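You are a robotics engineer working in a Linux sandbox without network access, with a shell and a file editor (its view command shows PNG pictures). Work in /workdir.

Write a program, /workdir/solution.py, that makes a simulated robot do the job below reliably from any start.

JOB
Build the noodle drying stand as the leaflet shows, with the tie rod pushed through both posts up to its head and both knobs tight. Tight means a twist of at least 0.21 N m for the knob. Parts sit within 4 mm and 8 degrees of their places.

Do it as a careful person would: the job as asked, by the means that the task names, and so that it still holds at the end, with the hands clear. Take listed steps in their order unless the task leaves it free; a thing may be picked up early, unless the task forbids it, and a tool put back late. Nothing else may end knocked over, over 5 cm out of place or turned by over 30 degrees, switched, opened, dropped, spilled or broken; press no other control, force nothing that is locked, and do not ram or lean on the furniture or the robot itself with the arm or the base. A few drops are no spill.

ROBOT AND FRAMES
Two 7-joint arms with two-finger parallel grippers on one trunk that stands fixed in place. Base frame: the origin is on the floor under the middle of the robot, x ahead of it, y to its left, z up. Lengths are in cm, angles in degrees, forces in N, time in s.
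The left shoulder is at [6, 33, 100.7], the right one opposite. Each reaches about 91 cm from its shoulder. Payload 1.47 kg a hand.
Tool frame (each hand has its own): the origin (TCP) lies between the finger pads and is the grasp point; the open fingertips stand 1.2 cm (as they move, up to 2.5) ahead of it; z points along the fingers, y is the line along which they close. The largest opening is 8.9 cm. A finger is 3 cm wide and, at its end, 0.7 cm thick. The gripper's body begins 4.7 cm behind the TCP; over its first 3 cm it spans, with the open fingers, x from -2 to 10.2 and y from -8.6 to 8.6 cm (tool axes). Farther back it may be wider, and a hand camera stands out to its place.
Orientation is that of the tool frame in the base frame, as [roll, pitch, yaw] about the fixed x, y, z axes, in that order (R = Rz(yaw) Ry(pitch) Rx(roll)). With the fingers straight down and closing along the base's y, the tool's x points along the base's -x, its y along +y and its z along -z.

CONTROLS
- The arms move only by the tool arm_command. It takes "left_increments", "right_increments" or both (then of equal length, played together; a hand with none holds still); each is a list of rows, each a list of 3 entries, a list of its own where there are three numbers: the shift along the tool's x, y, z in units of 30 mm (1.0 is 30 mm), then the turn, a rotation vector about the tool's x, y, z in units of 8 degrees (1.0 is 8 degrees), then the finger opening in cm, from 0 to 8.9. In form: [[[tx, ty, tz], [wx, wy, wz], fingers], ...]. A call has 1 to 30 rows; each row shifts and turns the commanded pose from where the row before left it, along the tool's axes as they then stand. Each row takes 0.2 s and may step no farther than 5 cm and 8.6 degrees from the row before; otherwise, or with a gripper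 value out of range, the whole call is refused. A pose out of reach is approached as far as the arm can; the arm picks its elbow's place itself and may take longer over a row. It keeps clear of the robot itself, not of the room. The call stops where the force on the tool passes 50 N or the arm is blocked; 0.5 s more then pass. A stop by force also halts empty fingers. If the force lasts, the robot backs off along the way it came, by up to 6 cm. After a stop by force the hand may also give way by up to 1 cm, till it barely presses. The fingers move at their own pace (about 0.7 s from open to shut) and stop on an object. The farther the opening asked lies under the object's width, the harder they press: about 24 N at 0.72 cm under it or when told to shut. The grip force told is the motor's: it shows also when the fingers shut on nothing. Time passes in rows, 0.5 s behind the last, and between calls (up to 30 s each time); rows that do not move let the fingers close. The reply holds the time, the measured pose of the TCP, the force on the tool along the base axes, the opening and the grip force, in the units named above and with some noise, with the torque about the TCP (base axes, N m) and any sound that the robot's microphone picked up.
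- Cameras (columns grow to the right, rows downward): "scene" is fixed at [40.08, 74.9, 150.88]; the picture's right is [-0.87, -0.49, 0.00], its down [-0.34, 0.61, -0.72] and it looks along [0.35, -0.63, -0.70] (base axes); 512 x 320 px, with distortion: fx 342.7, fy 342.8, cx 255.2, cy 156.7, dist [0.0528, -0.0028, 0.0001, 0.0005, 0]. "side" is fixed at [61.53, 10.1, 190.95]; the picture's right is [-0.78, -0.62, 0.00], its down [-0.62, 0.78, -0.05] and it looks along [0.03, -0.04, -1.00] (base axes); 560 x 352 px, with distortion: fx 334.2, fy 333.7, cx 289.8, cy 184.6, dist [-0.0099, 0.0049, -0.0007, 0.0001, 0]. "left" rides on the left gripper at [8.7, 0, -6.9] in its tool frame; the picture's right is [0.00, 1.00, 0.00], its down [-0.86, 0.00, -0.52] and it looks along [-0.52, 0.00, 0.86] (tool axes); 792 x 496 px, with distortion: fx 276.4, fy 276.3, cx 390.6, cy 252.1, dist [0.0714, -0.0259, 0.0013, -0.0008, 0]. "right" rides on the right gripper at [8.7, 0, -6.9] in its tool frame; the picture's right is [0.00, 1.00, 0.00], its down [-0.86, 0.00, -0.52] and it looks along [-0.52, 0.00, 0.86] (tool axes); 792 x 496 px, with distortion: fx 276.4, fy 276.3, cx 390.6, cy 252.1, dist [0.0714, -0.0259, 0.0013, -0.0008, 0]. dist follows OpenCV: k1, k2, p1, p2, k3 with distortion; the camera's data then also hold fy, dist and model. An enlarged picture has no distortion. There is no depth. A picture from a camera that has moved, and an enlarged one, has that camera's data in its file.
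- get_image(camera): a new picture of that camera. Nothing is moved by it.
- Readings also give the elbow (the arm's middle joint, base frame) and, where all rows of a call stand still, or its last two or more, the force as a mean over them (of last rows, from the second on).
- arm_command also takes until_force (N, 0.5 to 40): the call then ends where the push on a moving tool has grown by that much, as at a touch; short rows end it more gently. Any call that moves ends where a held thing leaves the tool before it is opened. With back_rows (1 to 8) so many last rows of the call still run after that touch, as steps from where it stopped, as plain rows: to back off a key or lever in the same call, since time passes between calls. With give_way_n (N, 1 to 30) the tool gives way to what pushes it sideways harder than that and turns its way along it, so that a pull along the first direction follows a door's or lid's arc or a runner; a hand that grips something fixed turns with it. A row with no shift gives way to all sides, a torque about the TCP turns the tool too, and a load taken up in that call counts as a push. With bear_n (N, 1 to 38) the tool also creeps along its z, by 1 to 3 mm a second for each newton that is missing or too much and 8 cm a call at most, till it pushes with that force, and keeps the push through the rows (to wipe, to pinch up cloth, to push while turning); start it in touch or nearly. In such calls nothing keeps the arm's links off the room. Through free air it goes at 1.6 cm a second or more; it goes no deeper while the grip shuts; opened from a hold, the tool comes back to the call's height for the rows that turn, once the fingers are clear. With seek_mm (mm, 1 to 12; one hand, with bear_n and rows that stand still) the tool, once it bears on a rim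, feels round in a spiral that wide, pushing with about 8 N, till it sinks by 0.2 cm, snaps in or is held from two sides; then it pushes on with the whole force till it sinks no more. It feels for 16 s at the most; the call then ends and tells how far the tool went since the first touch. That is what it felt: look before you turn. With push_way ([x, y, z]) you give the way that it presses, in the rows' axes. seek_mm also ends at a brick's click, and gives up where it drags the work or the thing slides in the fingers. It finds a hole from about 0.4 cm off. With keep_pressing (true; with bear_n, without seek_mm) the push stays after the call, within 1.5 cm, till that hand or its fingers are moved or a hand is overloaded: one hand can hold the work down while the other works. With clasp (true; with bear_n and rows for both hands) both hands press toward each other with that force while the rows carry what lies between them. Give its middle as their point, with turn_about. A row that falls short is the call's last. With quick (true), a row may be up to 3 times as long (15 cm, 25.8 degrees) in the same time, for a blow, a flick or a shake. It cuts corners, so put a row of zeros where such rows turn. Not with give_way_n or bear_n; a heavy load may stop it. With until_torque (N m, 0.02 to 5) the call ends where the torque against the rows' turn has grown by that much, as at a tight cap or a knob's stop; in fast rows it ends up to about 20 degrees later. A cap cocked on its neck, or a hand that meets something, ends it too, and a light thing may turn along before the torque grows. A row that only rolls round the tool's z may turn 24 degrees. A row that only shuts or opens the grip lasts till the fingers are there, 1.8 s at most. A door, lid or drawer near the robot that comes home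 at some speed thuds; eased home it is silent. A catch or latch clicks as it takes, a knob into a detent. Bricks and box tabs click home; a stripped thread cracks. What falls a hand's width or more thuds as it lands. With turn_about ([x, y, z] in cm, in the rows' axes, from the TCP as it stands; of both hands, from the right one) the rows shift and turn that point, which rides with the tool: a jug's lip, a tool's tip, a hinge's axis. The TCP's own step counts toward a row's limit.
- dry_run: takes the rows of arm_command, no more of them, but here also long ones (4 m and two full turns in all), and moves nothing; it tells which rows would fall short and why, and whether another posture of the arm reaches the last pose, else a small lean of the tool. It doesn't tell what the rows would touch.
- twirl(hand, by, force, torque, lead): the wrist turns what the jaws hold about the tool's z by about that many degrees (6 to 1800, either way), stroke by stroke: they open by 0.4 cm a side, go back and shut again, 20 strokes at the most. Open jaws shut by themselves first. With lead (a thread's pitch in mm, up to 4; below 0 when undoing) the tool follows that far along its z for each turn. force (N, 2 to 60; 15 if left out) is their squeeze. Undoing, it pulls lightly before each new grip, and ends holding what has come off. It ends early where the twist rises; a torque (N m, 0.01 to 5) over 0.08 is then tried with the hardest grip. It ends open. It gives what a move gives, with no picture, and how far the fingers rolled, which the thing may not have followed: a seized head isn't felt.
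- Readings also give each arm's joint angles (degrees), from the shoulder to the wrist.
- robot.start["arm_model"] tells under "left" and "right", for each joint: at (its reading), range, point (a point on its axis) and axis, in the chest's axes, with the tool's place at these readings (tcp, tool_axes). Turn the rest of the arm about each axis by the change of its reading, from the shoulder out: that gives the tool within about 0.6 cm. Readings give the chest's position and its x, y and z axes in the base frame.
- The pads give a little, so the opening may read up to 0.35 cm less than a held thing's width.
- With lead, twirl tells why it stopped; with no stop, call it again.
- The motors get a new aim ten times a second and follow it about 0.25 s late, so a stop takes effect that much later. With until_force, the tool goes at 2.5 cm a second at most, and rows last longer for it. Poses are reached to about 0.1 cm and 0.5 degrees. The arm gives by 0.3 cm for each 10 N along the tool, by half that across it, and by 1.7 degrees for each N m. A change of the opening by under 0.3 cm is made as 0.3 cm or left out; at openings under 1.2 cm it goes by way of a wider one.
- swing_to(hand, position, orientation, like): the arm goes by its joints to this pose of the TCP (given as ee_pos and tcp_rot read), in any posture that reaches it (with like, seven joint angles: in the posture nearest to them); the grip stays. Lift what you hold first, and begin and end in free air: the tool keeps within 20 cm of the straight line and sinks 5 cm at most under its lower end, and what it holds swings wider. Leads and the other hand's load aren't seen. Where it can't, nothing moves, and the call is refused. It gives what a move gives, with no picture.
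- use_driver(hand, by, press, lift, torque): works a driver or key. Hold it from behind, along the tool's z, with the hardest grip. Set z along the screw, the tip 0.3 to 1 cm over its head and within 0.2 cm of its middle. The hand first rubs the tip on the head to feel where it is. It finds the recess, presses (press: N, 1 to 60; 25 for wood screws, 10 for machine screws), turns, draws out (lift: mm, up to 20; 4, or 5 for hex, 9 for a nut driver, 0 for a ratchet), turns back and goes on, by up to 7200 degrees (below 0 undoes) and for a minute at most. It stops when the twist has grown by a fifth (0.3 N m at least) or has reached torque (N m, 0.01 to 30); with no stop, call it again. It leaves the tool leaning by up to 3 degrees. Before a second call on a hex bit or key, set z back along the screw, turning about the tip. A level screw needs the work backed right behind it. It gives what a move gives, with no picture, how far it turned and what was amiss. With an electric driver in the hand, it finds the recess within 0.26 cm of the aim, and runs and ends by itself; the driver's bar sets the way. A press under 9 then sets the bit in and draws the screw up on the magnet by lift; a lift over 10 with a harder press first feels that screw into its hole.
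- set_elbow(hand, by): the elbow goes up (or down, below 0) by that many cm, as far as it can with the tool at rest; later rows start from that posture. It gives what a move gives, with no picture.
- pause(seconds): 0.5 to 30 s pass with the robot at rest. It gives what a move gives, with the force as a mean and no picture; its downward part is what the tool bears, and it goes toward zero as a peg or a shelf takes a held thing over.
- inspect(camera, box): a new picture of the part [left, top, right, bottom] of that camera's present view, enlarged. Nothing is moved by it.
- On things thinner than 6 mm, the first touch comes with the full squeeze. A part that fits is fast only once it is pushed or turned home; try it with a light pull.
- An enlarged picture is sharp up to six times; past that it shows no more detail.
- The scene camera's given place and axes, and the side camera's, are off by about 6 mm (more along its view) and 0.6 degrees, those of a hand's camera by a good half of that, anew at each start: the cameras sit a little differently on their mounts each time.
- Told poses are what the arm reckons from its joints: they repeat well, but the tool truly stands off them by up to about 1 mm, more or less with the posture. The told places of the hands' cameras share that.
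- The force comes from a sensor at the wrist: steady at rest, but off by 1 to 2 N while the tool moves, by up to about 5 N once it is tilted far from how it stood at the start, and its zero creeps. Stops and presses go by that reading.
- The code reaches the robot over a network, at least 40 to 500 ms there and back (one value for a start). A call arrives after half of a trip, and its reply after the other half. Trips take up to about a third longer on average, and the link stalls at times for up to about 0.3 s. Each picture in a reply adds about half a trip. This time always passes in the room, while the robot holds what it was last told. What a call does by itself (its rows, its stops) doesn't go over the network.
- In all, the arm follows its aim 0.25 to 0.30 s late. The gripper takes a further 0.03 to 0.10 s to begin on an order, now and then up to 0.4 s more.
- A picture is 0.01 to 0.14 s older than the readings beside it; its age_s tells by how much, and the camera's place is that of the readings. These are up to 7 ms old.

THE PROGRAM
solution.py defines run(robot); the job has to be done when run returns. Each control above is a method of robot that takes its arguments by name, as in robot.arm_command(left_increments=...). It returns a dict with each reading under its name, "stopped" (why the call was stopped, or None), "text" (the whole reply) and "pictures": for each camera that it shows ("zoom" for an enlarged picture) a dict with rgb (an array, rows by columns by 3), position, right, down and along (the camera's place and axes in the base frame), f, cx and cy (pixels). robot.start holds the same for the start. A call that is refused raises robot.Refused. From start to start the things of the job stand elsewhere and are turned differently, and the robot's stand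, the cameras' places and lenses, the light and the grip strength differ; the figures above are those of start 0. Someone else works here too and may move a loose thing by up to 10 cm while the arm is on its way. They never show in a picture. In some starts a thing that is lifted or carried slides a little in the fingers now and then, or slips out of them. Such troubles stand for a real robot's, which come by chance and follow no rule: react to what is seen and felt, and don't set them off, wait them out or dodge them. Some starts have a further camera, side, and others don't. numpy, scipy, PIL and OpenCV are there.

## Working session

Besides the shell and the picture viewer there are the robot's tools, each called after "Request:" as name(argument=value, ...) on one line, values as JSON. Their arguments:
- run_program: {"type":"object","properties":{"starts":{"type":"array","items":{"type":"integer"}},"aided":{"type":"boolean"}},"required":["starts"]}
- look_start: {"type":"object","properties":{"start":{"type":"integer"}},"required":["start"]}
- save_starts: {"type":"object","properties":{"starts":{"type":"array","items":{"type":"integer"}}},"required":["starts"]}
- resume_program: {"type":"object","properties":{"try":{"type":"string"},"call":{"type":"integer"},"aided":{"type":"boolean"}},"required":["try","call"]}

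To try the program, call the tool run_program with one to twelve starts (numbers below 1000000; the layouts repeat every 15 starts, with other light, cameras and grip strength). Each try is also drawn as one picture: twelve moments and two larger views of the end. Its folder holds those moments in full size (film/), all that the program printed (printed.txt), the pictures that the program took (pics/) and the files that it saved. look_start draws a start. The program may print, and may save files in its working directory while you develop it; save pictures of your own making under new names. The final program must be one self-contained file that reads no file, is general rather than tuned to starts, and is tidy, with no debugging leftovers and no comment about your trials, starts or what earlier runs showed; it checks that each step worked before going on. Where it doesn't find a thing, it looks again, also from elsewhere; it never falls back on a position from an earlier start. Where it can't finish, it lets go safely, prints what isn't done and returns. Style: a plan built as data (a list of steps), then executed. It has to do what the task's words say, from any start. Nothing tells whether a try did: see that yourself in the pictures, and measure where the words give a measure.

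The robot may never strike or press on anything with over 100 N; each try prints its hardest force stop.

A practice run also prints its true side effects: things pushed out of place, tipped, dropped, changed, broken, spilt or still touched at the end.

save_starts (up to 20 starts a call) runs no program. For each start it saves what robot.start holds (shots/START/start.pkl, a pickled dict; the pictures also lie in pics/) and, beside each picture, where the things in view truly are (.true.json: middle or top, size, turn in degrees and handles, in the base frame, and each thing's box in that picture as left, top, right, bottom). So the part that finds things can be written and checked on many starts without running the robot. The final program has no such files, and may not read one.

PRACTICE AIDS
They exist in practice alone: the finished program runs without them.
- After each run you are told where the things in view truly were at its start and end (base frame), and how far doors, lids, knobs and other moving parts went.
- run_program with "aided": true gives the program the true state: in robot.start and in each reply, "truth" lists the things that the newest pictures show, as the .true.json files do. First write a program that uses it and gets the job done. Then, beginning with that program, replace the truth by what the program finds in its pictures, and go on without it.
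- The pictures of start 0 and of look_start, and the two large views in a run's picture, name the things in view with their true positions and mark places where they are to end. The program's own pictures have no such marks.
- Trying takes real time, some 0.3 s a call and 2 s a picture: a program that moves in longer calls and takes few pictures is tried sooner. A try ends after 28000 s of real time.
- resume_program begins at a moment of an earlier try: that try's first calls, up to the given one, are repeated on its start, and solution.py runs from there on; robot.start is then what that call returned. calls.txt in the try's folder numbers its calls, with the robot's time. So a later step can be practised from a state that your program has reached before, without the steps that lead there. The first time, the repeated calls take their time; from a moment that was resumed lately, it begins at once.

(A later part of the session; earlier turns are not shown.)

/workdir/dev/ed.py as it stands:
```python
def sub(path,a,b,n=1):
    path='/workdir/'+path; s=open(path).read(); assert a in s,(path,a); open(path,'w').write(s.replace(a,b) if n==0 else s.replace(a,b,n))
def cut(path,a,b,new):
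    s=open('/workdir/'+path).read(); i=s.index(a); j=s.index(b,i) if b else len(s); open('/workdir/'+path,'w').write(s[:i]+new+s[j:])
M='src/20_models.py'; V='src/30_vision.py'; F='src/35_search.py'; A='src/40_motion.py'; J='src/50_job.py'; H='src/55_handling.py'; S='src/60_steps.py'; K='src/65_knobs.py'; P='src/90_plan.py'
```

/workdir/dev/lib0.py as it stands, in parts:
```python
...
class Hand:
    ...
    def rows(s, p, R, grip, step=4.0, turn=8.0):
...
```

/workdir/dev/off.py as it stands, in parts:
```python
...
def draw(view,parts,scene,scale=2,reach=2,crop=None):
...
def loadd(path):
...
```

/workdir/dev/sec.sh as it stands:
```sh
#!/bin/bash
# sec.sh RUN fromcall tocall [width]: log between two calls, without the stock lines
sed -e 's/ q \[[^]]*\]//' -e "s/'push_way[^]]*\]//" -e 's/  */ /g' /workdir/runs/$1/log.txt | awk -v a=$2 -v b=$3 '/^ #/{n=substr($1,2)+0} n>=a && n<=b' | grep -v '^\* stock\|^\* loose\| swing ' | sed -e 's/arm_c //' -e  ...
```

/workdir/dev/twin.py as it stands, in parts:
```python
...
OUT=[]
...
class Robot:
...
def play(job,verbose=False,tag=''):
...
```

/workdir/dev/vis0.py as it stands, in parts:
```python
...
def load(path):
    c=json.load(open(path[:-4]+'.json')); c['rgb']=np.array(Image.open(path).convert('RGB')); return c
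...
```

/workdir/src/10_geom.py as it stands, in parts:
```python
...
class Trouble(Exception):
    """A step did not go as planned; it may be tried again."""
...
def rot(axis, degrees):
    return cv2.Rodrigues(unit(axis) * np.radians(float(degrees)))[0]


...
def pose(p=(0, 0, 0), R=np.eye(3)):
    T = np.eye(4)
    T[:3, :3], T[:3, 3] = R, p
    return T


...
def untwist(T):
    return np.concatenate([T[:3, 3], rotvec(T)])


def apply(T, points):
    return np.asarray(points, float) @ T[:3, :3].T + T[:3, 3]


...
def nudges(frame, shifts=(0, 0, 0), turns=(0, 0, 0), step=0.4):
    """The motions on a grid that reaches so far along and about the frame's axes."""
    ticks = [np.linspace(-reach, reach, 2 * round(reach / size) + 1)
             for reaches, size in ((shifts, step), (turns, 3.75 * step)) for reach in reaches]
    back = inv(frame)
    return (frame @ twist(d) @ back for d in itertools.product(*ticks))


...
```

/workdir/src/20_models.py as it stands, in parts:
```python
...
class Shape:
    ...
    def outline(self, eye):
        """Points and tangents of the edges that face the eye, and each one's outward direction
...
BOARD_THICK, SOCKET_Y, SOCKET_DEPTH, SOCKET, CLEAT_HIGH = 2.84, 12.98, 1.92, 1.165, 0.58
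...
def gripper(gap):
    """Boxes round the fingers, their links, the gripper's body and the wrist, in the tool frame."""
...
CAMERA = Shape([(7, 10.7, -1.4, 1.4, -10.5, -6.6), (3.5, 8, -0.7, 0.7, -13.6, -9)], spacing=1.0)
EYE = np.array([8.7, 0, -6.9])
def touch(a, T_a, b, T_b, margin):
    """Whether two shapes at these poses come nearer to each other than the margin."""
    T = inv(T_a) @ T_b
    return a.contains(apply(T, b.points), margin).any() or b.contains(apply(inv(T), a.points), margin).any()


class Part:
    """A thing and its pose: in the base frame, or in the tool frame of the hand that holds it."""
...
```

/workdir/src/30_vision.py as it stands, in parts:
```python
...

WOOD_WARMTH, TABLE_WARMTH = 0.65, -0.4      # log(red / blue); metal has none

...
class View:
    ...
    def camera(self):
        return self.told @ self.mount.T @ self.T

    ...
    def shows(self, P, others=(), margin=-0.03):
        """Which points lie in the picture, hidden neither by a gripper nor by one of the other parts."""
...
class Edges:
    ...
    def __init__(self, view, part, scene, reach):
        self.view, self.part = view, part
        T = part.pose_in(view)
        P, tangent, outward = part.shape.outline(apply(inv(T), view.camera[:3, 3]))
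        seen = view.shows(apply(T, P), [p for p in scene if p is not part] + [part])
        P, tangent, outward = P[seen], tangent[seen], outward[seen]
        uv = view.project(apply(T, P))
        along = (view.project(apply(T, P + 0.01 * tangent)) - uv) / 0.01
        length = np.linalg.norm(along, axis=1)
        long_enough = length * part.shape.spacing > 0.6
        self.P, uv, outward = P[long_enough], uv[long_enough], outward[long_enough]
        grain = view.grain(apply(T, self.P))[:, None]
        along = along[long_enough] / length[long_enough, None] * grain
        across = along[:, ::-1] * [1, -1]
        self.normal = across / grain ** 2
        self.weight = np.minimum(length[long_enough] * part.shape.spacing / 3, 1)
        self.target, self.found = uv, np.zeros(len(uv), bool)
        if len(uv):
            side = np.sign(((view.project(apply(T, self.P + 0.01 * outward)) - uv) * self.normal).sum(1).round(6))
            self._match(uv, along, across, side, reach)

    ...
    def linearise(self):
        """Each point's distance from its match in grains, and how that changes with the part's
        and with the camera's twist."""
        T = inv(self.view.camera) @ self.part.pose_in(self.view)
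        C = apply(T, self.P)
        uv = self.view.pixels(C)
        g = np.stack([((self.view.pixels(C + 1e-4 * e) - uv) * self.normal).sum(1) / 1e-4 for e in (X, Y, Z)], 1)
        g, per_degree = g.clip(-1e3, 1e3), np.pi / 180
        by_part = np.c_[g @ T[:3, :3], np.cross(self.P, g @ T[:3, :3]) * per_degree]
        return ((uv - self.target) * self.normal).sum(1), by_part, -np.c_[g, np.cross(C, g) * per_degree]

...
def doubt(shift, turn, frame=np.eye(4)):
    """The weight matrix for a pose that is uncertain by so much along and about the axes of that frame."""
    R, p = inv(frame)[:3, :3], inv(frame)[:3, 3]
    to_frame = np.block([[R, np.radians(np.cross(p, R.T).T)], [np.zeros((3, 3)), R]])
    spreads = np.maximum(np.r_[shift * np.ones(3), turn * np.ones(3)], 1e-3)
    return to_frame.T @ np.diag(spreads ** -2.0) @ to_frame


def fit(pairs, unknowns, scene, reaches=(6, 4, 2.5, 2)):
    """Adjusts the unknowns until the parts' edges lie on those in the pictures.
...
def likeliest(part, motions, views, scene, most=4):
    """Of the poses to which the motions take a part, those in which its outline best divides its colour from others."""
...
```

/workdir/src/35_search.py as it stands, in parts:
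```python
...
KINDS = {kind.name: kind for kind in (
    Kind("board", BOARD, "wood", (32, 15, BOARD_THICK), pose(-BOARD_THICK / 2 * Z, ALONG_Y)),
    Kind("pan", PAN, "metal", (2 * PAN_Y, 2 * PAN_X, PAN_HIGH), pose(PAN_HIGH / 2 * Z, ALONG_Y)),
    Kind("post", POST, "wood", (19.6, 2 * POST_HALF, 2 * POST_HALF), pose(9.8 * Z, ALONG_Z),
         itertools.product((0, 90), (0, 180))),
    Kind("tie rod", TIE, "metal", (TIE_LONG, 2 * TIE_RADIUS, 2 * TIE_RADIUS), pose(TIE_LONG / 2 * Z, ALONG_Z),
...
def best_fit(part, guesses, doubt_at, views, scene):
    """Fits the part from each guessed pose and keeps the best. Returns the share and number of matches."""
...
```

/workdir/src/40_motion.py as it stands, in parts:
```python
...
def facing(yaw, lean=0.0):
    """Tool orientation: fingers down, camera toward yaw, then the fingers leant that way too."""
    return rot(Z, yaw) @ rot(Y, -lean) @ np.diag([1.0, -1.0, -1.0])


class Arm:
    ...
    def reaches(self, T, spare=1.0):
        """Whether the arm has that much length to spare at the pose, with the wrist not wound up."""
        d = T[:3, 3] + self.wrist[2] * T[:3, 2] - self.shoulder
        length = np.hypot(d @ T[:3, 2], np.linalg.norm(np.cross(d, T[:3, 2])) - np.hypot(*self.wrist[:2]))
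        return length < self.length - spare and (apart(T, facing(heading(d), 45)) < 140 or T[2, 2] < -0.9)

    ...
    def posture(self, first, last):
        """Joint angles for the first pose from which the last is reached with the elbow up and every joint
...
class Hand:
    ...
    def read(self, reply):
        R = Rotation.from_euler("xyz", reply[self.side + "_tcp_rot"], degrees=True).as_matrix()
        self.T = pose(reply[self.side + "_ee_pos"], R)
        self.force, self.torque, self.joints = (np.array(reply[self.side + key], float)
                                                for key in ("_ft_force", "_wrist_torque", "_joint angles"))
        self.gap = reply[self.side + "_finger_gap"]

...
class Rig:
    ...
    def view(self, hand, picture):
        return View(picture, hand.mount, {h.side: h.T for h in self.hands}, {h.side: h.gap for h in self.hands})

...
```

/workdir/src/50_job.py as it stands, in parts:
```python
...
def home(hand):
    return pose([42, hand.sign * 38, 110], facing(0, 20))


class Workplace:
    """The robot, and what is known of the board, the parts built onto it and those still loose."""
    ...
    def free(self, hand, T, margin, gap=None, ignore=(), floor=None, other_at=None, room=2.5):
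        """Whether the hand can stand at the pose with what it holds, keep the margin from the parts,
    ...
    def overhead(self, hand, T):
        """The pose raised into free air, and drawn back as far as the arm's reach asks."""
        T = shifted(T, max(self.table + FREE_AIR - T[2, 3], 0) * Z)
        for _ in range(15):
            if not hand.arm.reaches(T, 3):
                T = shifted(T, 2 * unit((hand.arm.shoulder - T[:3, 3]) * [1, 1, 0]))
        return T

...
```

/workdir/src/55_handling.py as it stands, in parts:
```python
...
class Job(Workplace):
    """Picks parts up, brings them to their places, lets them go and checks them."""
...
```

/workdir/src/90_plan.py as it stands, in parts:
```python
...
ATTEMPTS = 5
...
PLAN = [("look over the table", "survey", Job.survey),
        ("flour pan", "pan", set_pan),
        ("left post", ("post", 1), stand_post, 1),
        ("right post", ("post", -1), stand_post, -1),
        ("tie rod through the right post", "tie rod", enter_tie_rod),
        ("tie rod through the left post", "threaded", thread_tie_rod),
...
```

```bash
cd /workdir && dev/sec.sh 034_start103 670 700 170 | grep -v '^ #' | head -50; grep -h "rod lies" runs/034_start10[23]/log.txt | head -40 | cut -c1-70
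```

```text
* board 0.95 397 [-0.03 -0.05 0.08 -0. -0. 0.02]
* rod 0.95 1126 [-0.08 0.05 0. -0.03 -0. 4.84] | est-true [-0.08 -0.1 0.05] drying rod yaw 1.0 tilt 90
* rod lies [-0.03 0. 0.05 0.1 -4.02 -0.01]
* rod 0.91 1019 [-0.1 0.02 0. 0.03 -0.2 3.45] | est-true [-0.02 -0.15 0.02] drying rod yaw -179.0 tilt 90
* rod lies [-0.07 -0. 0.02 0.11 0.75 0.12]
* rod 0.87 987 [-0.09 -0.04 -0. -0.09 0.16 0.] | est-true [-0.09 -0.09 0.02] drying rod yaw -179.0 tilt 90
* rod lies [0.06 0.08 0.02 0.05 -0.24 0.18]
* rod 0.95 1093 [-0.12 -0.04 0.07 -0.08 0.33 -7.95] | est-true [-0.11 -0.05 0.05] drying rod yaw -179.0 tilt 90
* rod lies [-0.06 0.05 0.05 0.11 7.98 -0.12]
* rod 0.98 1045 [-0.07 0.08 0. -0.05 0.38 0.4] | est-true [-0.06 -0.11 0.05] drying rod yaw -179.0 tilt 90
* rod lies [0.09 0.01 0.04 0.07 -0.46 -0.06]
* rod 0.96 1113 [-0.14 -0.06 -0.03 -0.06 -0.2 -9.06] | est-true [-0.12 -0.01 0.16] drying rod yaw -179.0 tilt 90
* rod lies [0.03 0.05 0.16 -0.22 9.35 -0.05]
* views board | est-true [-0.05 -0.03 0.08] base board yaw -89.0 tilt 0
* bar 0.69 1582 [0.04 0.03 -0.08 0.04 -0.44 -0.35] | est-true [0.03 -0.03 -0.01] notched bar yaw -89.0 tilt 0
* bar on board [0.04 13.01 17.02 0.56 0.08 0.1]
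* bar 0.72 1570 [0.05 0.05 0.02 0.67 -0.17 0.2] | est-true [-0.05 -0.04 -0.] notched bar yaw -89.0 tilt 0
* bar on board [0.04 -13.01 17.02 0.04 0.14 0.26]
!!!!! trouble at call 688 something has moved since it was placed | inspect_stand:1818 < carry_out:1862
* rod lies [-0.02 -0.01  0.12  0.21  0.43 -0.02]
* rod lies [ 0.02 -0.17 -0.06  0.3   0.02 -0.02]
* rod lies [-0.   -0.01  0.11  0.54  0.1  -0.16]
* rod lies [-0.1  -0.08 -0.02  0.19 -0.17 -0.  ]
* rod lies [-0.02 -0.06 -0.08 -0.66 -0.22 -0.12]
* rod lies [ 0.59 -0.22 -0.64 -0.   -0.06 -0.1 ]
* rod lies [ 0.09 -0.05 -0.01 -0.02 -4.92 -0.04]
* rod lies [ 0.04 -0.09 -0.02  0.05 -5.76 -0.1 ]
* rod lies [ 0.08  0.03 -0.03  0.15 -1.39 -0.06]
* rod lies [-0.06 -0.13 -0.01  0.05 -6.03 -0.01]
* rod lies [ 0.06 -0.06 -0.03  0.05 -0.39 -0.15]
* rod lies [-0.07  0.03 -0.03  0.02 -0.13 -0.01]
* rod lies [-0.08  0.   -0.07  0.06 -1.3   0.02]
* rod lies [-0.08  0.11 -0.06  0.16  2.61  0.  ]
* rod lies [-0.07  0.02 -0.05  0.04 -0.38 -0.04]
* rod lies [-0.07 -0.01  0.02 -0.18 -0.24  0.1 ]
* rod lies [-0.15 -0.03  0.08 -0.03 -6.87  0.12]
* rod lies [-0.07  0.07  0.   -0.08  2.61  0.13]
* rod lies [-0.05  0.02  0.03 -0.19 -0.38  0.16]
* rod lies [-0.08 -0.01  0.03  0.05  3.81 -0.  ]
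* rod lies [-0.08  0.07  0.03  0.19 -1.42 -0.01]
* rod lies [-0.08 -0.02  0.02  0.07 -0.37 -0.04]
* rod lies [-0.07  0.03 -0.    0.01 -0.01 -0.06]
* rod lies [-0.08  0.11 -0.02  0.12  2.27 -0.09]
* rod lies [-0.07  0.02 -0.01  0.08 -0.36 -0.11]
* rod lies [-0.07  0.03  0.07 -0.26 -0.68  0.07]
* rod lies [-0.02  0.11  0.05 -0.17  2.27  0.09]
* rod lies [ 0.04  0.06  0.07 -0.3  -0.36  0.13]
* rod lies [-0.07 -0.02  0.08  0.06 -2.53  0.  ]
* rod lies [-0.01  0.07  0.06  0.26  1.21  0.  ]
* rod lies [ 0.04 -0.02  0.07  0.15 -0.34 -0.05]
* rod lies [-0.01  0.01 -0.07  0.14  0.1  -0.07]
* rod lies [ 0.02 -0.02 -0.08 -0.1  -0.02 -0.11]
* rod lies [-0.04  0.01 -0.05  0.11  0.82 -0.02]
* rod lies [-0.04  0.   -0.08  0.26  4.2   0.25]
* rod lies [ 0.11  0.08 -0.06 -0.11 -0.24  0.09]
* rod lies [ 0.03  0.12 -0.05 -0.18  0.03 -0.32]
* rod lies [ 0.02  0.01 -0.02 -0.31 -0.06 -0.1 ]
* rod lies [ 0.11  0.02  0.03 -0.02  0.3  -0.08]
* rod lies [-0.03  0.    0.05  0.1  -4.02 -0.01]
```

```bash
cd /workdir && cat > dev/showb.py <<'E'
import sys; sys.path.insert(0,'/workdir/dev')
from off import *
out=sys.argv[1]; rows=[]
for f in sys.argv[2:]:
    V,S,p,tr=loadd(f)
    ims=[draw(v,[p,S[0]],S,scale=2) for v in V[-2:]]
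    while len(ims)<2: ims.append(0*ims[0])
    rows.append(np.hstack(ims))
im=np.vstack(rows); s=min(1,2000/im.shape[1])
Image.fromarray(cv2.resize(im,None,fx=s,fy=s,interpolation=cv2.INTER_AREA)).save(out)
E
ls runs/034_start105 | grep '2[12]._post' | tr '\n' ' '; python3 dev/showb.py /tmp/a.png runs/034_start102/dbg_622_rod.pkl runs/034_start105/dbg_227_post.pkl
```

```text
dbg_211_post.pkl dbg_216_post.pkl dbg_219_post.pkl dbg_224_post.pkl dbg_227_post.pkl 
```

View /tmp/a.png

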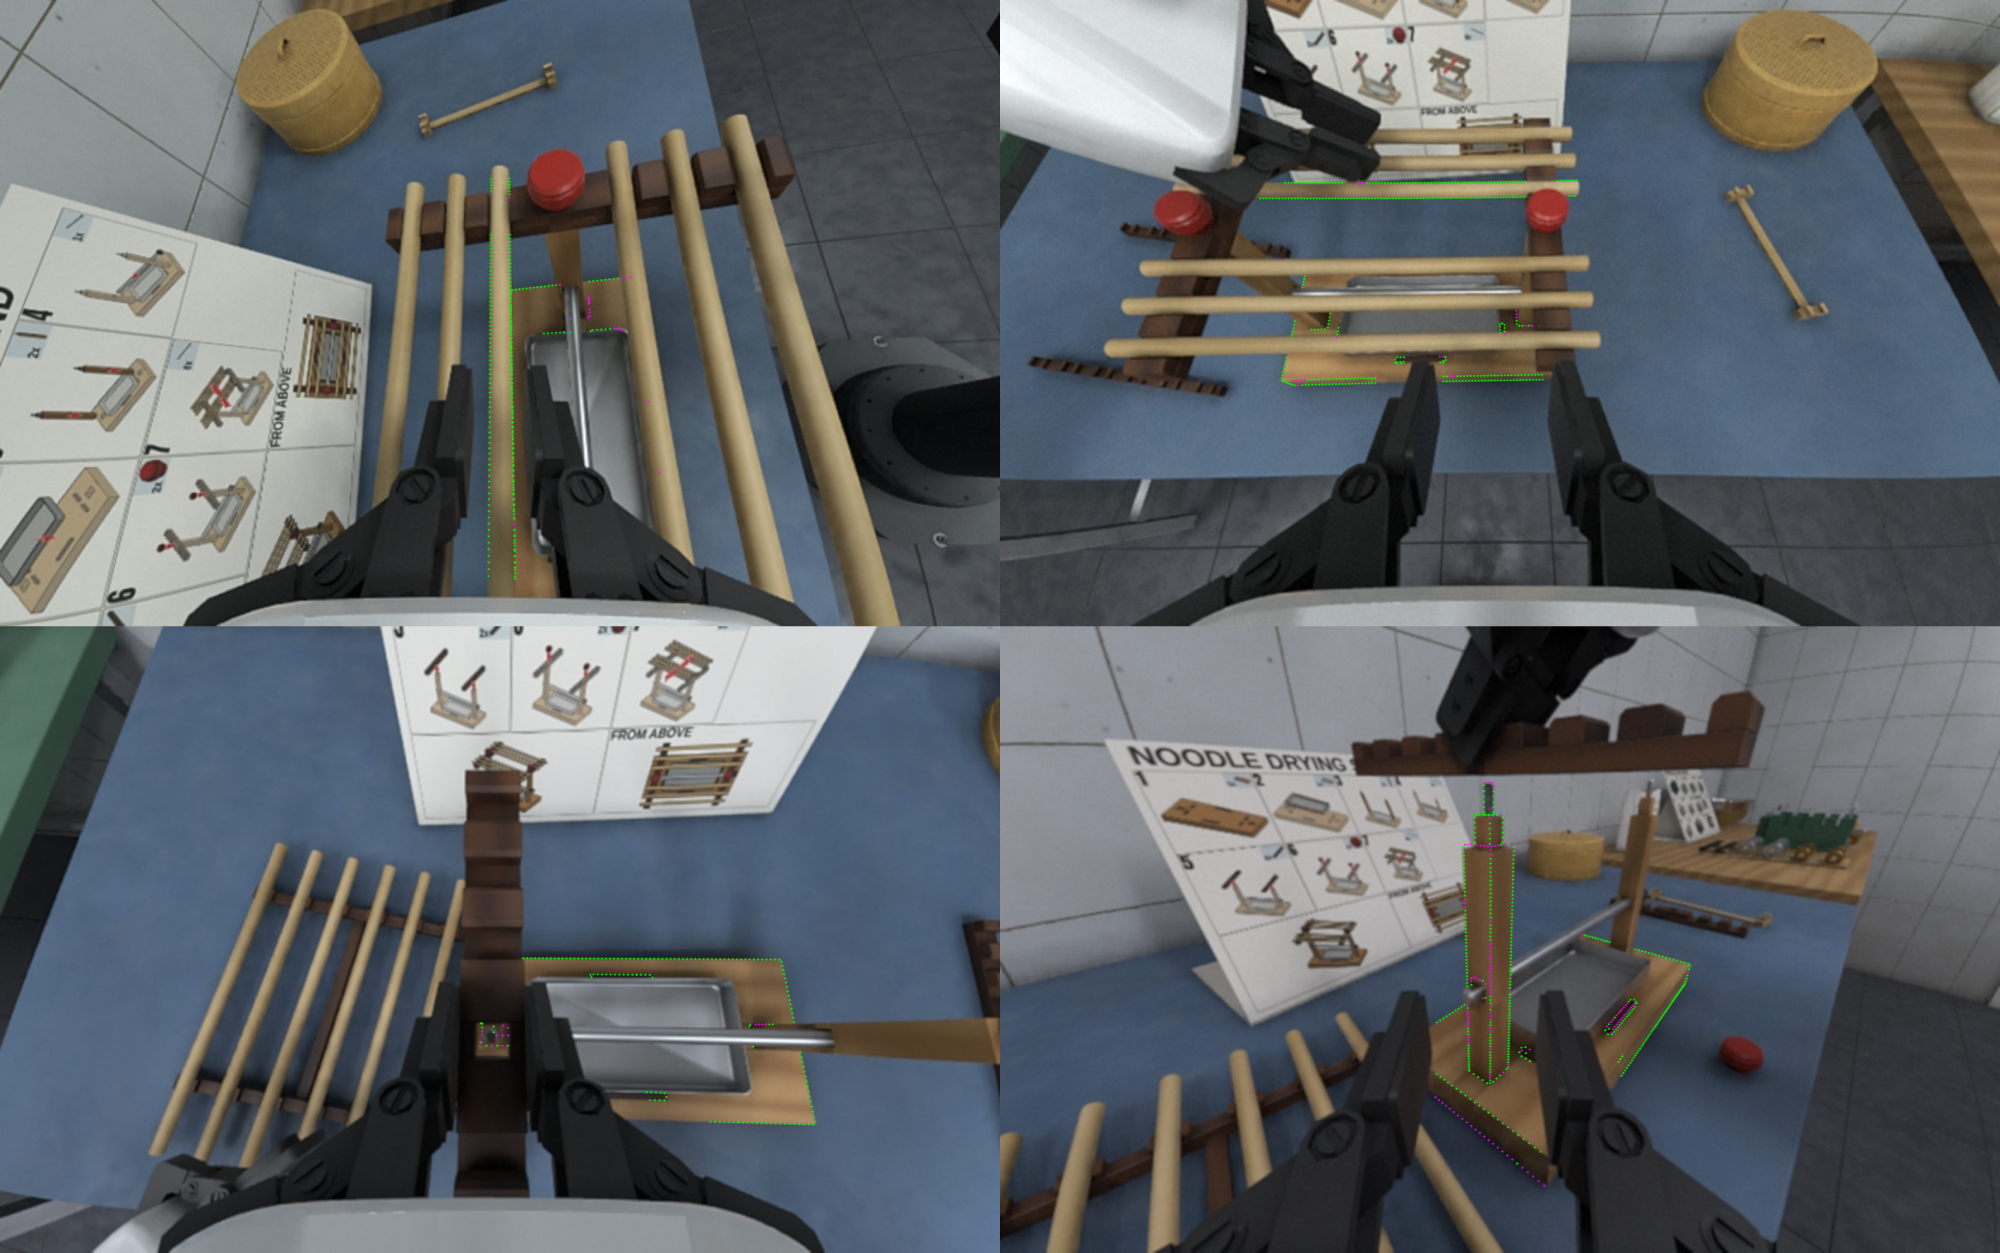

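```bash
cd /workdir && dev/sec.sh 034_start103 486 510 230 | grep -v 'rod lies' | cut -c1-230| head -32; dev/sec.sh 034_start103 560 585 200 | grep -v '^ #5[67][3-9]' | head -24;  dev/sec.sh 034_start106 87 112 200 | head -28; sed -n 355,362p runs/034_start101/calls.txt | cut -c1-300
```

```text
 #486 1000s l [76.92 24.65 77.77] f [0.4 -0.7 -0.2] tq [0.07 0.03 0.08] gap 1.89 6 {'until_force': 5} 
 #487 1002s l [76.92 24.69 77.73] f [0.3 -0.6 -0.3] tq [0.06 0. 0.07] gap 1.2 1 
 #488 1003s l [76.94 24.66 81.73] f [0.4 -1. -0.2] tq [0.09 0.02 0.1] gap 0.0 2 ['stopped in row 2 (left hand): the held thing left the tool; the commanded pose is now the measured one']
!!!!! trouble at call 488 the rod slipped out of the fingers | play:764 < go:772 < pick:1242 < lay_rod:1794 < carry_out:1862
 #489 1004s r [52.8 -5.46 108.04] f [0.1 -0.3 0.8] tq [0.01 0.1 0.06] gap 4.08 1 
 #491 1010s l [76.91 24.57 87.71] f [0.3 -0.9 -0.2] tq [0.08 0.02 0.1] gap 0.0 13 {'until_force': 8} 
 #492 1013s l [76.93 24.6 108.13] f [0.2 -0.8 0.1] tq [0.08 0.02 0.09] gap 0.0 11 
* board 0.97 552 [0.01 -0.03 0.02 0. -0. 0.02]
* views board | est-true [-0.03 -0.06 0.12] base board yaw -89.0 tilt 0
* found rod 0.7194867 0.88 True [78.4 20.99 75.32 10.76 2.63 3.2]
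* found rod 0.47684112 0.55 True [71.84 -44. 74.41 -8.63 -0.95 12.69]
===== drying rod at -3.6 cm from call 507 t 1035
 #509 1045s r [52.81 -5.45 106.51] f [0.2 -0.5 -0.1] tq [0.02 0.03 0.07] gap 4.08 1 
 #560 1126s l [75.32 32.13 77.97] f [0.2 -0.9 0.] tq [0.09 0.02 0.11] gap 1.89 6 {'until_force': 5} 
 #561 1128s l [75.32 32.14 77.97] f [0.4 -0.8 0.2] tq [0.09 0.06 0.12] gap 1.2 1 
 #562 1129s l [75.29 32.1 81.93] f [0.5 -0.9 -0.4] tq [0.09 0.02 0.11] gap 0.0 3 ['stopped in row 3 (left hand): the held thing left the tool; the commanded pose is now the measured one']
!!!!! trouble at call 562 the rod slipped out of the fingers | play:764 < go:772 < pick:1242 < lay_rod:1794 < carry_out:1862
* board 0.98 489 [0.03 -0.12 0.03 -0. 0. -0.]
* rod 0.94 1124 [-0.04 -0.01 -0. -0.05 0. -0.72] | est-true [-0.05 -0.1 -0.01] drying rod yaw 1.0 tilt 90
* rod lies [-0.04 0.01 -0.05 0.11 0.82 -0.02]
* rod 0.93 1042 [-0.03 -0.05 -0.02 -0.13 0.49 -4.22] | est-true [-0.06 -0.14 -0.04] drying rod yaw -179.0 tilt 90
* rod lies [-0.04 0. -0.08 0.26 4.2 0.25]
* views board | est-true [-0.02 -0.03 0.11] base board yaw -89.0 tilt 0
* found rod 0.87901914 0.97 False [76.4 32.31 75.77 -0.02 0.27 10.36]
* found rod 0.49034068 0.54 True [68.25 -44.83 74.39 -5.18 -0.39 12.63]
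===== drying rod at -6.6 cm from call 581 t 1161
 #583 1170s r [52.71 -5.47 106.49] f [0.4 -0.4 0.6] tq [0.02 0.09 0.06] gap 4.08 1 
 #585 1174s l [74.06 40.11 85.86] f [0. -1.3 -0.7] tq [0.13 -0.06 0.14] gap 1.89 6 
* rod 1.00 154 [-0.01 -0.03 0.12 0.26 0.02 0.] | est-true [0.03 -0.1 -0.02] drying rod yaw -80.0 tilt 90
 #87 188s r [72.29 -27.25 76.88] f [0.1 0.2 0.5] tq [-0.04 0.03 0.02] gap 2.2 1 
 #88 189s r [72.23 -27.27 80.76] f [0. 0. -1.2] tq [-0.01 0. 0.01] gap 2.2 2 
 #89 191s r [72.11 -26.64 87.87] f [-0.3 0.2 0.4] tq [-0.03 -0.05 0.] gap 0.0 17 ['stopped in row 4 (right hand): the held thing left the tool; the commanded pose is now the measured one']
!!!!! trouble at call 89 the post slipped out of the fingers | play:764 < go:772 < move:929 < stand_post:1439 < carry_out:1862
 #90 194s l [59.09 0.76 108.03] f [0.2 -0.1 0.] tq [0. 0. -0.01] gap 1.47 6 
 #92 200s r [71.79 -26.66 93.75] f [0. 0.2 0.2] tq [-0.02 0.01 0.] gap 0.0 12 {'until_force': 8} 
 #93 202s r [67.66 -27. 107.88] f [0. -0.2 -0.1] tq [0.03 0.01 0.01] gap 0.0 4 
* board 0.92 629 [0.02 0.05 -0.01 0. 0. 0.07]
* views board | est-true [0.02 0.04 0.1] base board yaw -88.0 tilt 0
* found post 0.8673343 0.90 False [70.14 -27.65 75.24 89.41 -12.12 -12.12]
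===== right post from call 108 t 225
 #110 237s l [62.65 -3.39 84.57] f [0.2 -0.3 -0.1] tq [0.01 -0.03 0.01] gap 1.47 6 
 #112 244s r [67.64 -35.26 85.23] f [0. 0.2 -0.2] tq [-0.03 0.01 0.] gap 3.29 6 
* post 0.97 225 [-0.04 -0.09 0.05 -0. -0.04 0.] | est-true [0.02 0.01 0.05] post yaw -2.0 tilt 90
355 711.4 s get_image
356 712.5 s arm_command
357 714.3 s arm_command
358 715.6 s arm_command
359 716.7 s arm_command
360 721.6 s arm_command
361 725.0 s arm_command
362 727.4 s swing_to
```

```bash
cd /workdir && cat > dev/replay.py <<'E'
"""Twin from a saved state: replay.py state.pkl [steps] [v]"""
import sys; args=sys.argv[1:]; sys.argv=['x']; __name__='m'
exec(open('/workdir/dev/twin.py').read())
def from_state(path):
    st=pickle.load(open(path,'rb')); r=Robot(0); r.start=dict(r.start); r.start['arm_model']=st['arm_model']; r.start['chest position']=st['chest']
    job=Job(r); parts=[]
    for n,T,h,key,seat in st['parts']:
        p=Part(n,KINDS[n].shape,T); parts.append(p); p.key=key; p.seat=seat; p.askew=False
    job.table=st['table']; job.board=parts[0]; job.built={k:parts[i] for k,i in st['built'].items()}; job.loose=[parts[i] for i in st['loose']]; job.done=set(st['done'])
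    for h in job.rig.hands: h.T=h.command=home(h); h.opening=h.gap=st['hands'][h.side][2]
    return job
_go=Hand.go
def _g(self,*goals,**k):
    if self.load and len(args)>2: OUT.append(f'      carry {self.load.name} '+' '.join(str((g@self.load.T)[:3,3]) for g in goals))
    _go(self,*goals,**k)
Hand.go=_g
if args:
    job=from_state(args[0]); n=int(args[1]) if len(args)>1 else 99
    first=[i for i,s in enumerate(PLAN) if s[1] not in job.done][0]; PLAN[:]=PLAN[:first+n]; ATTEMPTS=1
    play(job,len(args)>2)
E
python3 dev/replay.py runs/034_start101/state_350.pkl 1 v; python3 dev/replay.py runs/034_start105/state_241.pkl 1 v;
```

```text
 FAILED 2s
== right knob on its stud
   pick right knob at [55.4 -6.3 77.3] z[ 0.3  0.2 -0.9] y[ 0.5 -0.9 -0. ] play 0.55
      carry knob [56.1 -5.9 78.1]
      carry knob [45.1 -5.9 78.1] [45.1 -5.9 78.1] [ 64.4 -22.  100. ] [ 64.4 -22.  100. ] [ 69.4 -10.  100. ]
      carry knob [ 69.4 -10.   98.1]
      carry knob [ 69.4 -10.   98.1]
 FAILED 1s
== right bar
!! there is no room for the left hand to watch from watch:142 < post_watcher:140 < fit_bar:57 < carry_out:44
```

```bash
cd /workdir && cat > /tmp/t5.py <<'E'
import sys; sys.argv=['x']
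exec(open('/workdir/dev/replay.py').read())
def why(self, hand, T, margin, gap=None, ignore=(), floor=None, other_at=None, room=2.5):
    if not hand.arm.reaches(T): return 'reach'
    movers = [(gripper(round(gap or max(hand.gap, hand.opening), 1)), T), (CAMERA, T)]
    for k,(shape, here) in enumerate(movers):
        P = apply(here, shape.points)
        if P[:, 2].min() < self.table + (margin if floor is None else floor): return f'floor{k}'
        for p in self.stand+self.loose:
            if p not in ignore and touch(shape,here,p.shape,p.T,margin): return f'{k} {p.name}'
    return 'ok' if self.free(hand,T,margin,floor=floor,other_at=other_at) else 'other'
def watch(self, hand, point, azimuth, elevation, other_at=None, nearest=22):
    print(hand.side,point,azimuth,elevation,file=sys.stderr)
    for farther in (0,6,12):
      for rise in (0,10,20):
        r=[]
        for turn in (0,20*hand.sign,-15*hand.sign,35*hand.sign,50*hand.sign):
            R = facing(azimuth + turn + 180, 106 - elevation - rise)
            eye = point + (nearest + farther) * rot(Z, azimuth + turn) @ rot(Y, -elevation - rise) @ X
            T = pose(eye - R @ EYE, R)
            r.append((why(self,hand,T,2.0,floor=4,other_at=other_at),bool(hand.arm.posture(self.overhead(hand, T), T)[1]),bool(hand.arm.posture(T, T)[1])))
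        print(farther,rise,r,file=sys.stderr)
    raise Trouble('x')
Workplace.watch=watch
job=from_state('/workdir/runs/034_start105/state_241.pkl'); ATTEMPTS=1; play(job)
E
python3 /tmp/t5.py 2>&1 | sed 's/True/1/g; s/False/0/g'
```

```text
left [72.  -8.9 94. ] 135 0
0 0 [('floor0', 0, 0), ('floor0', 0, 0), ('floor0', 1, 1), ('floor0', 0, 0), ('floor0', 1, 1)]
0 10 [('0 bar', 0, 0), ('ok', 0, 0), ('0 bar', 1, 1), ('ok', 1, 1), ('ok', 1, 1)]
0 20 [('0 bar', 1, 1), ('ok', 0, 0), ('0 bar', 0, 0), ('ok', 1, 1), ('ok', 1, 1)]
6 0 [('floor0', 0, 0), ('floor0', 0, 0), ('floor0', 1, 1), ('floor0', 0, 0), ('floor0', 1, 1)]
6 10 [('0 bar', 0, 0), ('ok', 0, 0), ('0 bar', 1, 1), ('ok', 1, 1), ('ok', 1, 1)]
6 20 [('0 bar', 1, 1), ('ok', 0, 0), ('0 bar', 1, 1), ('ok', 1, 1), ('ok', 1, 1)]
12 0 [('floor0', 0, 0), ('floor0', 0, 0), ('floor0', 1, 1), ('floor0', 1, 1), ('floor0', 1, 1)]
12 10 [('ok', 0, 0), ('ok', 0, 0), ('0 bar', 1, 1), ('ok', 1, 1), ('ok', 1, 1)]
12 20 [('0 bar', 1, 1), ('ok', 0, 0), ('0 bar', 1, 1), ('ok', 1, 1), ('ok', 1, 1)]
 FAILED 11s
== right bar !! x watch:23 < post_watcher:140 < fit_bar:57 < carry_out:44
```

```bash
cd /workdir && python3 - <<'E'
import sys; sys.path.insert(0,'dev')
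from ed import *
sub(V,"""        seen = view.shows(apply(T, P), [p for p in scene if p is not part] + [part])
        P, tangent, outward = P[seen], tangent[seen], outward[seen]
""","""        others, world = [other for other in scene if other is not part], apply(T, P)
        sight = view.camera[:3, 3] - world
        seen = view.shows(world, others + [part])
        # An edge right beside the outline of something in front could be mistaken for that outline.
        seen[seen] = view.shows((world + 2 * sight / np.linalg.norm(sight, axis=1)[:, None])[seen], others, CLEAR)
        P, tangent, outward = P[seen], tangent[seen], outward[seen]
""")
sub(V,"WOOD_WARMTH, TABLE_WARMTH =","CLEAR = 0.25\nWOOD_WARMTH, TABLE_WARMTH =")
sub(V,"""        return ((uv - self.target) * self.normal).sum(1), by_part""","""        by_part[:, 5] *= len(self.part.shape.low) > 0       # a round part shows no roll
        return ((uv - self.target) * self.normal).sum(1), by_part""")
E
cat > dev/b_board.py <<'E'
"""Board and post fits on saved looks, against truth."""
import sys; sys.path.insert(0,'/workdir/dev')
exec(open('/workdir/dev/off.py').read())
VIEW_DOUBT = doubt(0.05, 0.06)
CLEAR=float(sys.argv[1]); E=[]; seen=set()
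for f in sorted(glob.glob('/workdir/runs/034_start10[2356]/dbg_*.pkl')):
    key=f.rsplit('_',1)[0]
    if key in seen or int(key[-3:])>700 or 'dbg_1' in key and len(key.split('_')[-1])>3: continue
    seen.add(key)
    V,S,p,tr=loadd(f)
    if len(V)!=2 or V[0].side==V[1].side: continue
    t=[t for t in tr if t['name']=='base board']
    if not t: continue
    B=S[0]; c=np.array(t[0]['centre']); 
    if np.linalg.norm(B.T[:2,3]-c[:2])>0.25:
        d=pose([*(c[:2]-B.T[:2,3]),0])
        B.T=d@B.T
    for v in V: v.T=np.eye(4)
    s,n=fit([(v,B) for v in V],{B:doubt([0.3,0.3,0.05],[0,0,0.5]),V[1]:VIEW_DOUBT},S)
    e=B.T[:2,3]-c[:2]; w=untwist(V[1].T); E.append([*e,s,n,np.linalg.norm(w[:3]),np.linalg.norm(w[3:])])
    if np.abs(e).max()>0.22 or s<0.75 or E[-1][4]>0.3: print(f[-30:],np.array(E[-1]))
E=np.array(E); print(len(E),'rms',np.sqrt((E[:,:2]**2).mean(0)),'share',np.percentile(E[:,2],[0,5,50]),'n',np.percentile(E[:,3],[0,5,50]),'view',np.percentile(E[:,4],[50,95,100]),np.percentile(E[:,5],[50,95,100]))
E
(python3 dev/b_board.py -0.03 > /tmp/s1.txt 2>&1 & python3 dev/b_board.py 0.25 > /tmp/s2.txt 2>&1; wait); cat /tmp/s1.txt; echo; cat /tmp/s2.txt
```

```text
/034_start106/dbg_138_post.pkl [  0.08    0.281   0.809 242.      0.163   0.116]
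145 rms [0.059 0.078] share [0.776 0.836 0.918] n [168.  224.6 348. ] view [0.052 0.12  0.208] [0.053 0.092 0.116]

/034_start106/dbg_138_post.pkl [  0.082   0.333   0.813 187.      0.166   0.123]
145 rms [0.058 0.08 ] share [0.787 0.836 0.932] n [150. 188. 308.] view [0.051 0.11  0.202] [0.051 0.086 0.123]
```

```bash
cd /workdir && python3 - <<'E'
import sys; sys.path.insert(0,'dev')
from ed import *
sub('dev/b_board.py',"""    if np.linalg.norm(B.T[:2,3]-c[:2])>0.25:
        d=pose([*(c[:2]-B.T[:2,3]),0])
        B.T=d@B.T
""","""    if np.linalg.norm(B.T[:2,3]-c[:2])>0.25:
        d=pose([*(c[:2]-B.T[:2,3]),0])
        for q in S:
            if q is B or q.T[2,3]>76 and not q.hand or q.name in('pan','post') and abs(q.T[1,3]-B.T[1,3])<14: q.T=d@q.T
    d=pose(rng.normal(0,0.15,3)*[1,1,0])
    for q in S:
        if q is B or q.T[2,3]>76 and not q.hand or q.name in('pan','post') and abs(q.T[1,3]-B.T[1,3])<14: q.T=d@q.T
""")
sub('dev/b_board.py',"E=[];","E=[]; rng=np.random.default_rng(0);")
sub('dev/b_board.py',"""    if key in seen or int(key[-3:])>700 or 'dbg_1' in key and len(key.split('_')[-1])>3: continue""","""    if key in seen or int(key.split('_')[-1])>700: continue""")
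E
(python3 dev/b_board.py -0.03 > /tmp/s1.txt 2>&1 & python3 dev/b_board.py 0.25 > /tmp/s2.txt 2>&1; wait); cat /tmp/s1.txt; echo; cat /tmp/s2.txt
```

```text
s/034_start102/dbg_622_rod.pkl [ -0.397  -0.093   0.731 272.      0.177   0.201]
s/034_start103/dbg_670_rod.pkl [  0.316   0.03    0.756 195.      0.164   0.173]
/034_start106/dbg_138_post.pkl [  0.064   0.378   0.893 258.      0.176   0.124]
145 rms [0.072 0.081] share [0.731 0.822 0.911] n [169.  227.2 342. ] view [0.055 0.123 0.207] [0.054 0.091 0.201]

s/034_start102/dbg_622_rod.pkl [ -0.398  -0.094   0.904 245.      0.179   0.204]
/034_start106/dbg_138_post.pkl [  0.083   0.339   0.862 187.      0.176   0.126]
145 rms [0.068 0.08 ] share [0.781 0.837 0.931] n [149.  194.4 304. ] view [0.053 0.111 0.202] [0.051 0.089 0.204]
```

```bash
cd /workdir && python3 - <<'E'
import sys; sys.path.insert(0,'dev')
from ed import *
sub('dev/b_board.py',"""    s,n=fit([(v,B) for v in V],{B:doubt([0.3,0.3,0.05],[0,0,0.5]),V[1]:VIEW_DOUBT},S)""","""    D=doubt([0.3,0.3,0.05],[0,0,0.5]); fit([(v,B) for v in V],{B:D},S,(6,4,2.5))
    s,n=fit([(v,B) for v in V],{B:D,V[1]:VIEW_DOUBT},S,eval(sys.argv[2]))""")
E
(python3 dev/b_board.py 0.25 "(2.5,2)" > /tmp/s1.txt 2>&1 & python3 dev/b_board.py 0.25 "(2,2)" > /tmp/s2.txt 2>&1; wait); cat /tmp/s1.txt; echo; cat /tmp/s2.txt; python3 dev/showb.py /tmp/a.png runs/034_start106/dbg_138_post.pkl
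```

```text
s/034_start102/dbg_622_rod.pkl [ -0.403  -0.088   0.904 245.      0.179   0.205]
/034_start106/dbg_138_post.pkl [ -0.033   0.376   0.888 190.      0.157   0.104]
145 rms [0.064 0.082] share [0.792 0.842 0.93 ] n [149.  194.4 303. ] view [0.047 0.109 0.202] [0.048 0.084 0.205]

/034_start106/dbg_138_post.pkl [ -0.12    0.303   0.787 170.      0.129   0.058]
145 rms [0.056 0.08 ] share [0.787 0.832 0.929] n [149. 190. 300.] view [0.045 0.104 0.202] [0.048 0.082 0.094]
```

View /tmp/a.png

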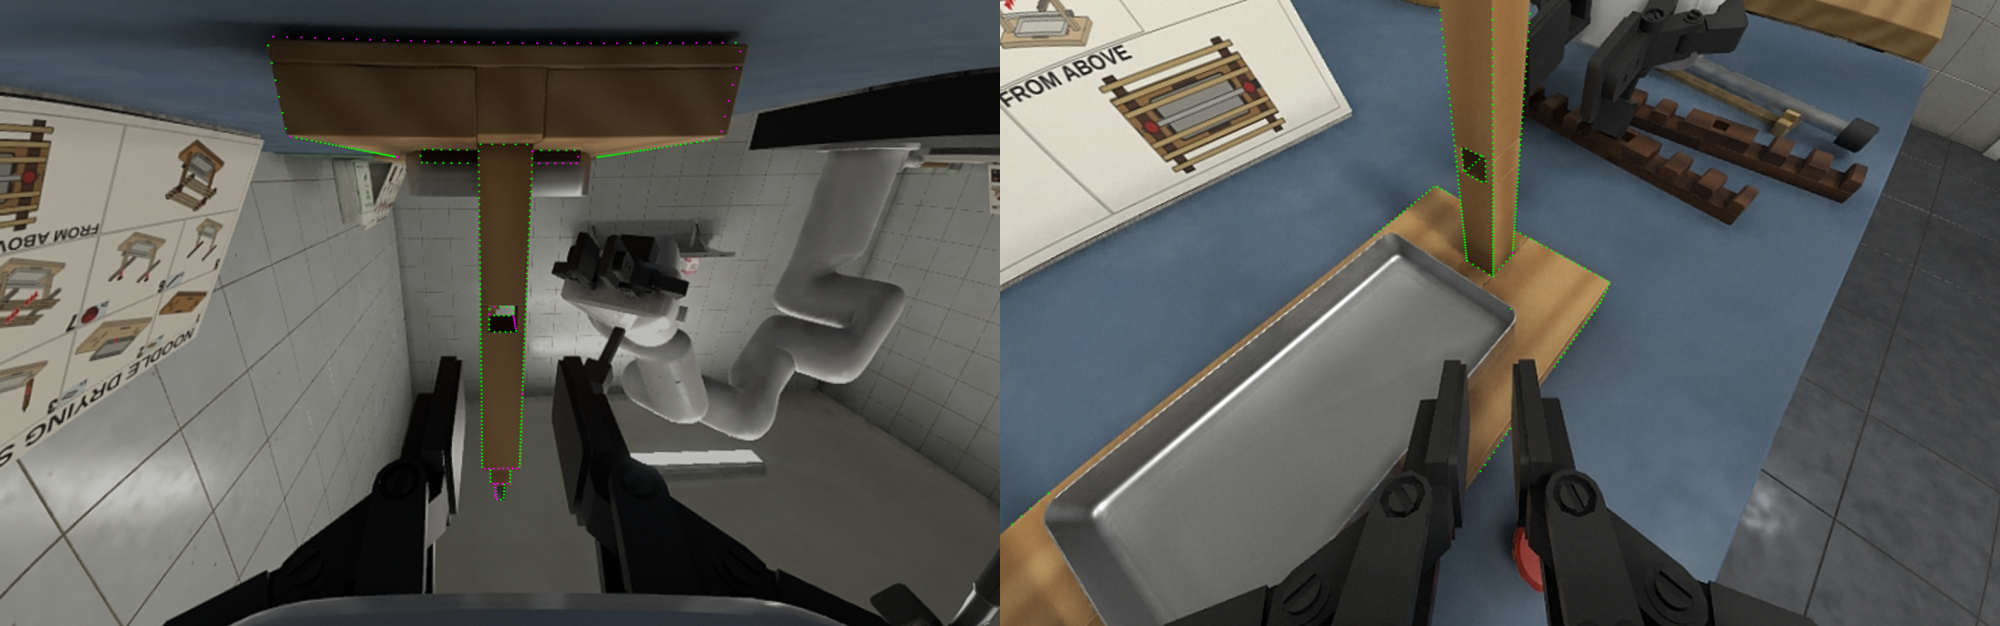

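```bash
cd /workdir && cat > dev/b_post.py <<'E'
"""Post lean with the bar above it."""
import sys; sys.path.insert(0,'/workdir/dev')
exec(open('/workdir/dev/off.py').read())
CLEAR=float(sys.argv[1]); E=[]
for f in sorted(glob.glob('/workdir/runs/034_start10[12356]/dbg_[12]??_post.pkl')):
    V,S,p,tr=loadd(f)
    if not any(q.hand and q.name=='bar' for q in S): continue
    B=S[0]; end=np.sign((inv(B.T)@p.T)[1,3]); up=B.T@pose([0,end*SOCKET_Y,-SOCKET_DEPTH])
    D=lambda T: doubt([0.04, 0.04, 0.03], [1.5, 1.5, 0.5])
    c0=apply(p.T,11.2*Z); tt=min(tr,key=lambda t:np.linalg.norm(np.array(t['centre'])-c0))
    s1,n1=best_fit(p,[up],D,V,S); e1=apply(p.T,11.2*Z)-tt['centre']; first=p.T; p.T=up
    s2,n2=best_fit(p,[first]+likeliest(p,nudges(up,turns=(3,3,0),step=0.3),V,S),D,V,S); e2=apply(p.T,11.2*Z)-tt['centre']
    print(f[-21:-9],'%.2f %d'%(s1,n1),e1[:2].round(2),'%.2f %d'%(s2,n2),e2[:2].round(2))
E
(python3 dev/b_post.py -0.03 > /tmp/s1.txt 2>&1 & python3 dev/b_post.py 0.25 > /tmp/s2.txt 2>&1; wait); paste /tmp/s1.txt /tmp/s2.txt | sed 's/  */ /g'
```

```text
t101/dbg_198 0.91 248 [ 0.01 -0.03] 0.91 248 [ 0.02 -0.04]	t101/dbg_198 0.91 248 [ 0.01 -0.03] 0.91 248 [ 0.02 -0.04]
t101/dbg_202 0.91 272 [ 0.01 -0.05] 0.91 271 [ 0.01 -0.06]	t101/dbg_202 0.91 254 [ 0.02 -0.06] 0.93 259 [ 0.02 -0.06]
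t101/dbg_228 0.87 258 [-0. -0.02] 0.87 260 [-0. -0.02]	t101/dbg_228 0.86 255 [-0. -0.02] 0.87 257 [-0. -0.02]
t101/dbg_232 0.90 283 [ 0.02 -0.06] 0.87 267 [ 0.23 -0.27]	t101/dbg_232 0.90 267 [ 0.02 -0.07] 0.91 268 [ 0.02 -0.07]
t102/dbg_198 0.91 246 [ 0.04 -0.13] 0.91 246 [ 0.05 -0.14]	t102/dbg_198 0.92 245 [ 0.04 -0.13] 0.92 245 [ 0.05 -0.15]
t102/dbg_202 0.85 246 [-0.08 -0.05] 0.82 235 [ 0.35 -0.51]	t102/dbg_202 0.86 245 [-0.04 -0.09] 0.85 229 [ 0.34 -0.5 ]
t102/dbg_227 0.83 255 [0.01 0.01] 0.83 256 [0.01 0.01]	t102/dbg_227 0.83 253 [0.01 0.01] 0.83 255 [0.01 0.01]
t102/dbg_231 0.81 254 [0.03 0.02] 0.81 254 [0.03 0.02]	t102/dbg_231 0.82 240 [0.03 0.02] 0.81 239 [0.03 0.02]
t103/dbg_199 0.90 254 [ 0.02 -0.05] 0.90 255 [ 0.03 -0.06]	t103/dbg_199 0.90 254 [ 0.02 -0.05] 0.90 255 [ 0.03 -0.06]
t103/dbg_203 0.92 280 [-0.04 -0.04] 0.92 281 [-0.04 -0.05]	t103/dbg_203 0.94 272 [-0.04 -0.04] 0.93 272 [-0.04 -0.05]
t103/dbg_228 0.91 273 [-0.08 -0.12] 0.91 274 [-0.08 -0.12]	t103/dbg_228 0.91 272 [-0.08 -0.12] 0.91 272 [-0.08 -0.13]
t103/dbg_232 0.86 273 [-0.11 -0.02] 0.82 261 [ 0.08 -0.22]	t103/dbg_232 0.83 250 [-0.21 0.08] 0.85 242 [ 0.18 -0.31]
t105/dbg_193 0.84 233 [-0.01 0. ] 0.85 232 [ 0.02 -0.03]	t105/dbg_193 0.84 232 [ 0.03 -0.04] 0.87 231 [ 0.07 -0.08]
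t105/dbg_197 0.75 221 [-0.03 0.06] 0.73 208 [ 0.43 -0.41]	t105/dbg_197 0.77 211 [0.01 0.01] 0.77 210 [ 0.07 -0.04]
t105/dbg_200 0.75 215 [ 0.05 -0.02] 0.76 218 [ 0.05 -0.02]	t105/dbg_200 0.74 202 [ 0.04 -0.01] 0.76 207 [ 0.04 -0.01]
t105/dbg_203 0.76 224 [-0.03 0.09] 0.76 221 [ 0.19 -0.13]	t105/dbg_203 0.77 213 [0.01 0.05] 0.77 213 [0.01 0.05]
t105/dbg_208 0.73 215 [ 0.04 -0. ] 0.71 206 [ 0.36 -0.33]	t105/dbg_208 0.75 206 [ 0.04 -0.01] 0.76 208 [ 0.05 -0.01]
t105/dbg_211 0.80 229 [ 0.04 -0.01] 0.75 218 [ 0.31 -0.28]	t105/dbg_211 0.79 217 [ 0.03 -0. ] 0.80 221 [ 0.03 -0.01]
t105/dbg_216 0.74 211 [ 0.01 -0.04] 0.71 206 [ 0.4 -0.44]	t105/dbg_216 0.75 206 [ 0. -0.03] 0.75 206 [ 0. -0.03]
t105/dbg_219 0.75 214 [ 0. -0.04] 0.72 208 [ 0.35 -0.39]	t105/dbg_219 0.75 206 [ 0.01 -0.05] 0.78 214 [ 0.01 -0.05]
t105/dbg_224 0.75 218 [ 0.05 -0.06] 0.76 221 [ 0.05 -0.06]	t105/dbg_224 0.75 206 [ 0.05 -0.06] 0.76 209 [ 0.05 -0.06]
t105/dbg_227 0.75 220 [-0. -0.05] 0.72 207 [ 0.39 -0.44]	t105/dbg_227 0.76 212 [-0.03 -0.02] 0.78 214 [ 0.18 -0.23]
t105/dbg_230 0.77 219 [ 0.04 -0.03] 0.77 220 [ 0.04 -0.03]	t105/dbg_230 0.77 211 [ 0.04 -0.03] 0.77 211 [ 0.04 -0.03]
t106/dbg_231 0.93 305 [-0.04 0.05] 0.93 306 [-0.04 0.05]	t106/dbg_231 0.92 304 [-0.04 0.05] 0.93 306 [-0.04 0.05]
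t106/dbg_235 0.85 258 [-0.03 0.07] 0.84 255 [-0.03 0.07]	t106/dbg_235 0.84 232 [ 0.15 -0.1 ] 0.88 249 [0.01 0.03]
t106/dbg_240 0.87 259 [-0.01 0.02] 0.88 264 [-0.01 0.02]	t106/dbg_240 0.89 251 [ 0.06 -0.04] 0.89 251 [ 0.06 -0.04]
```

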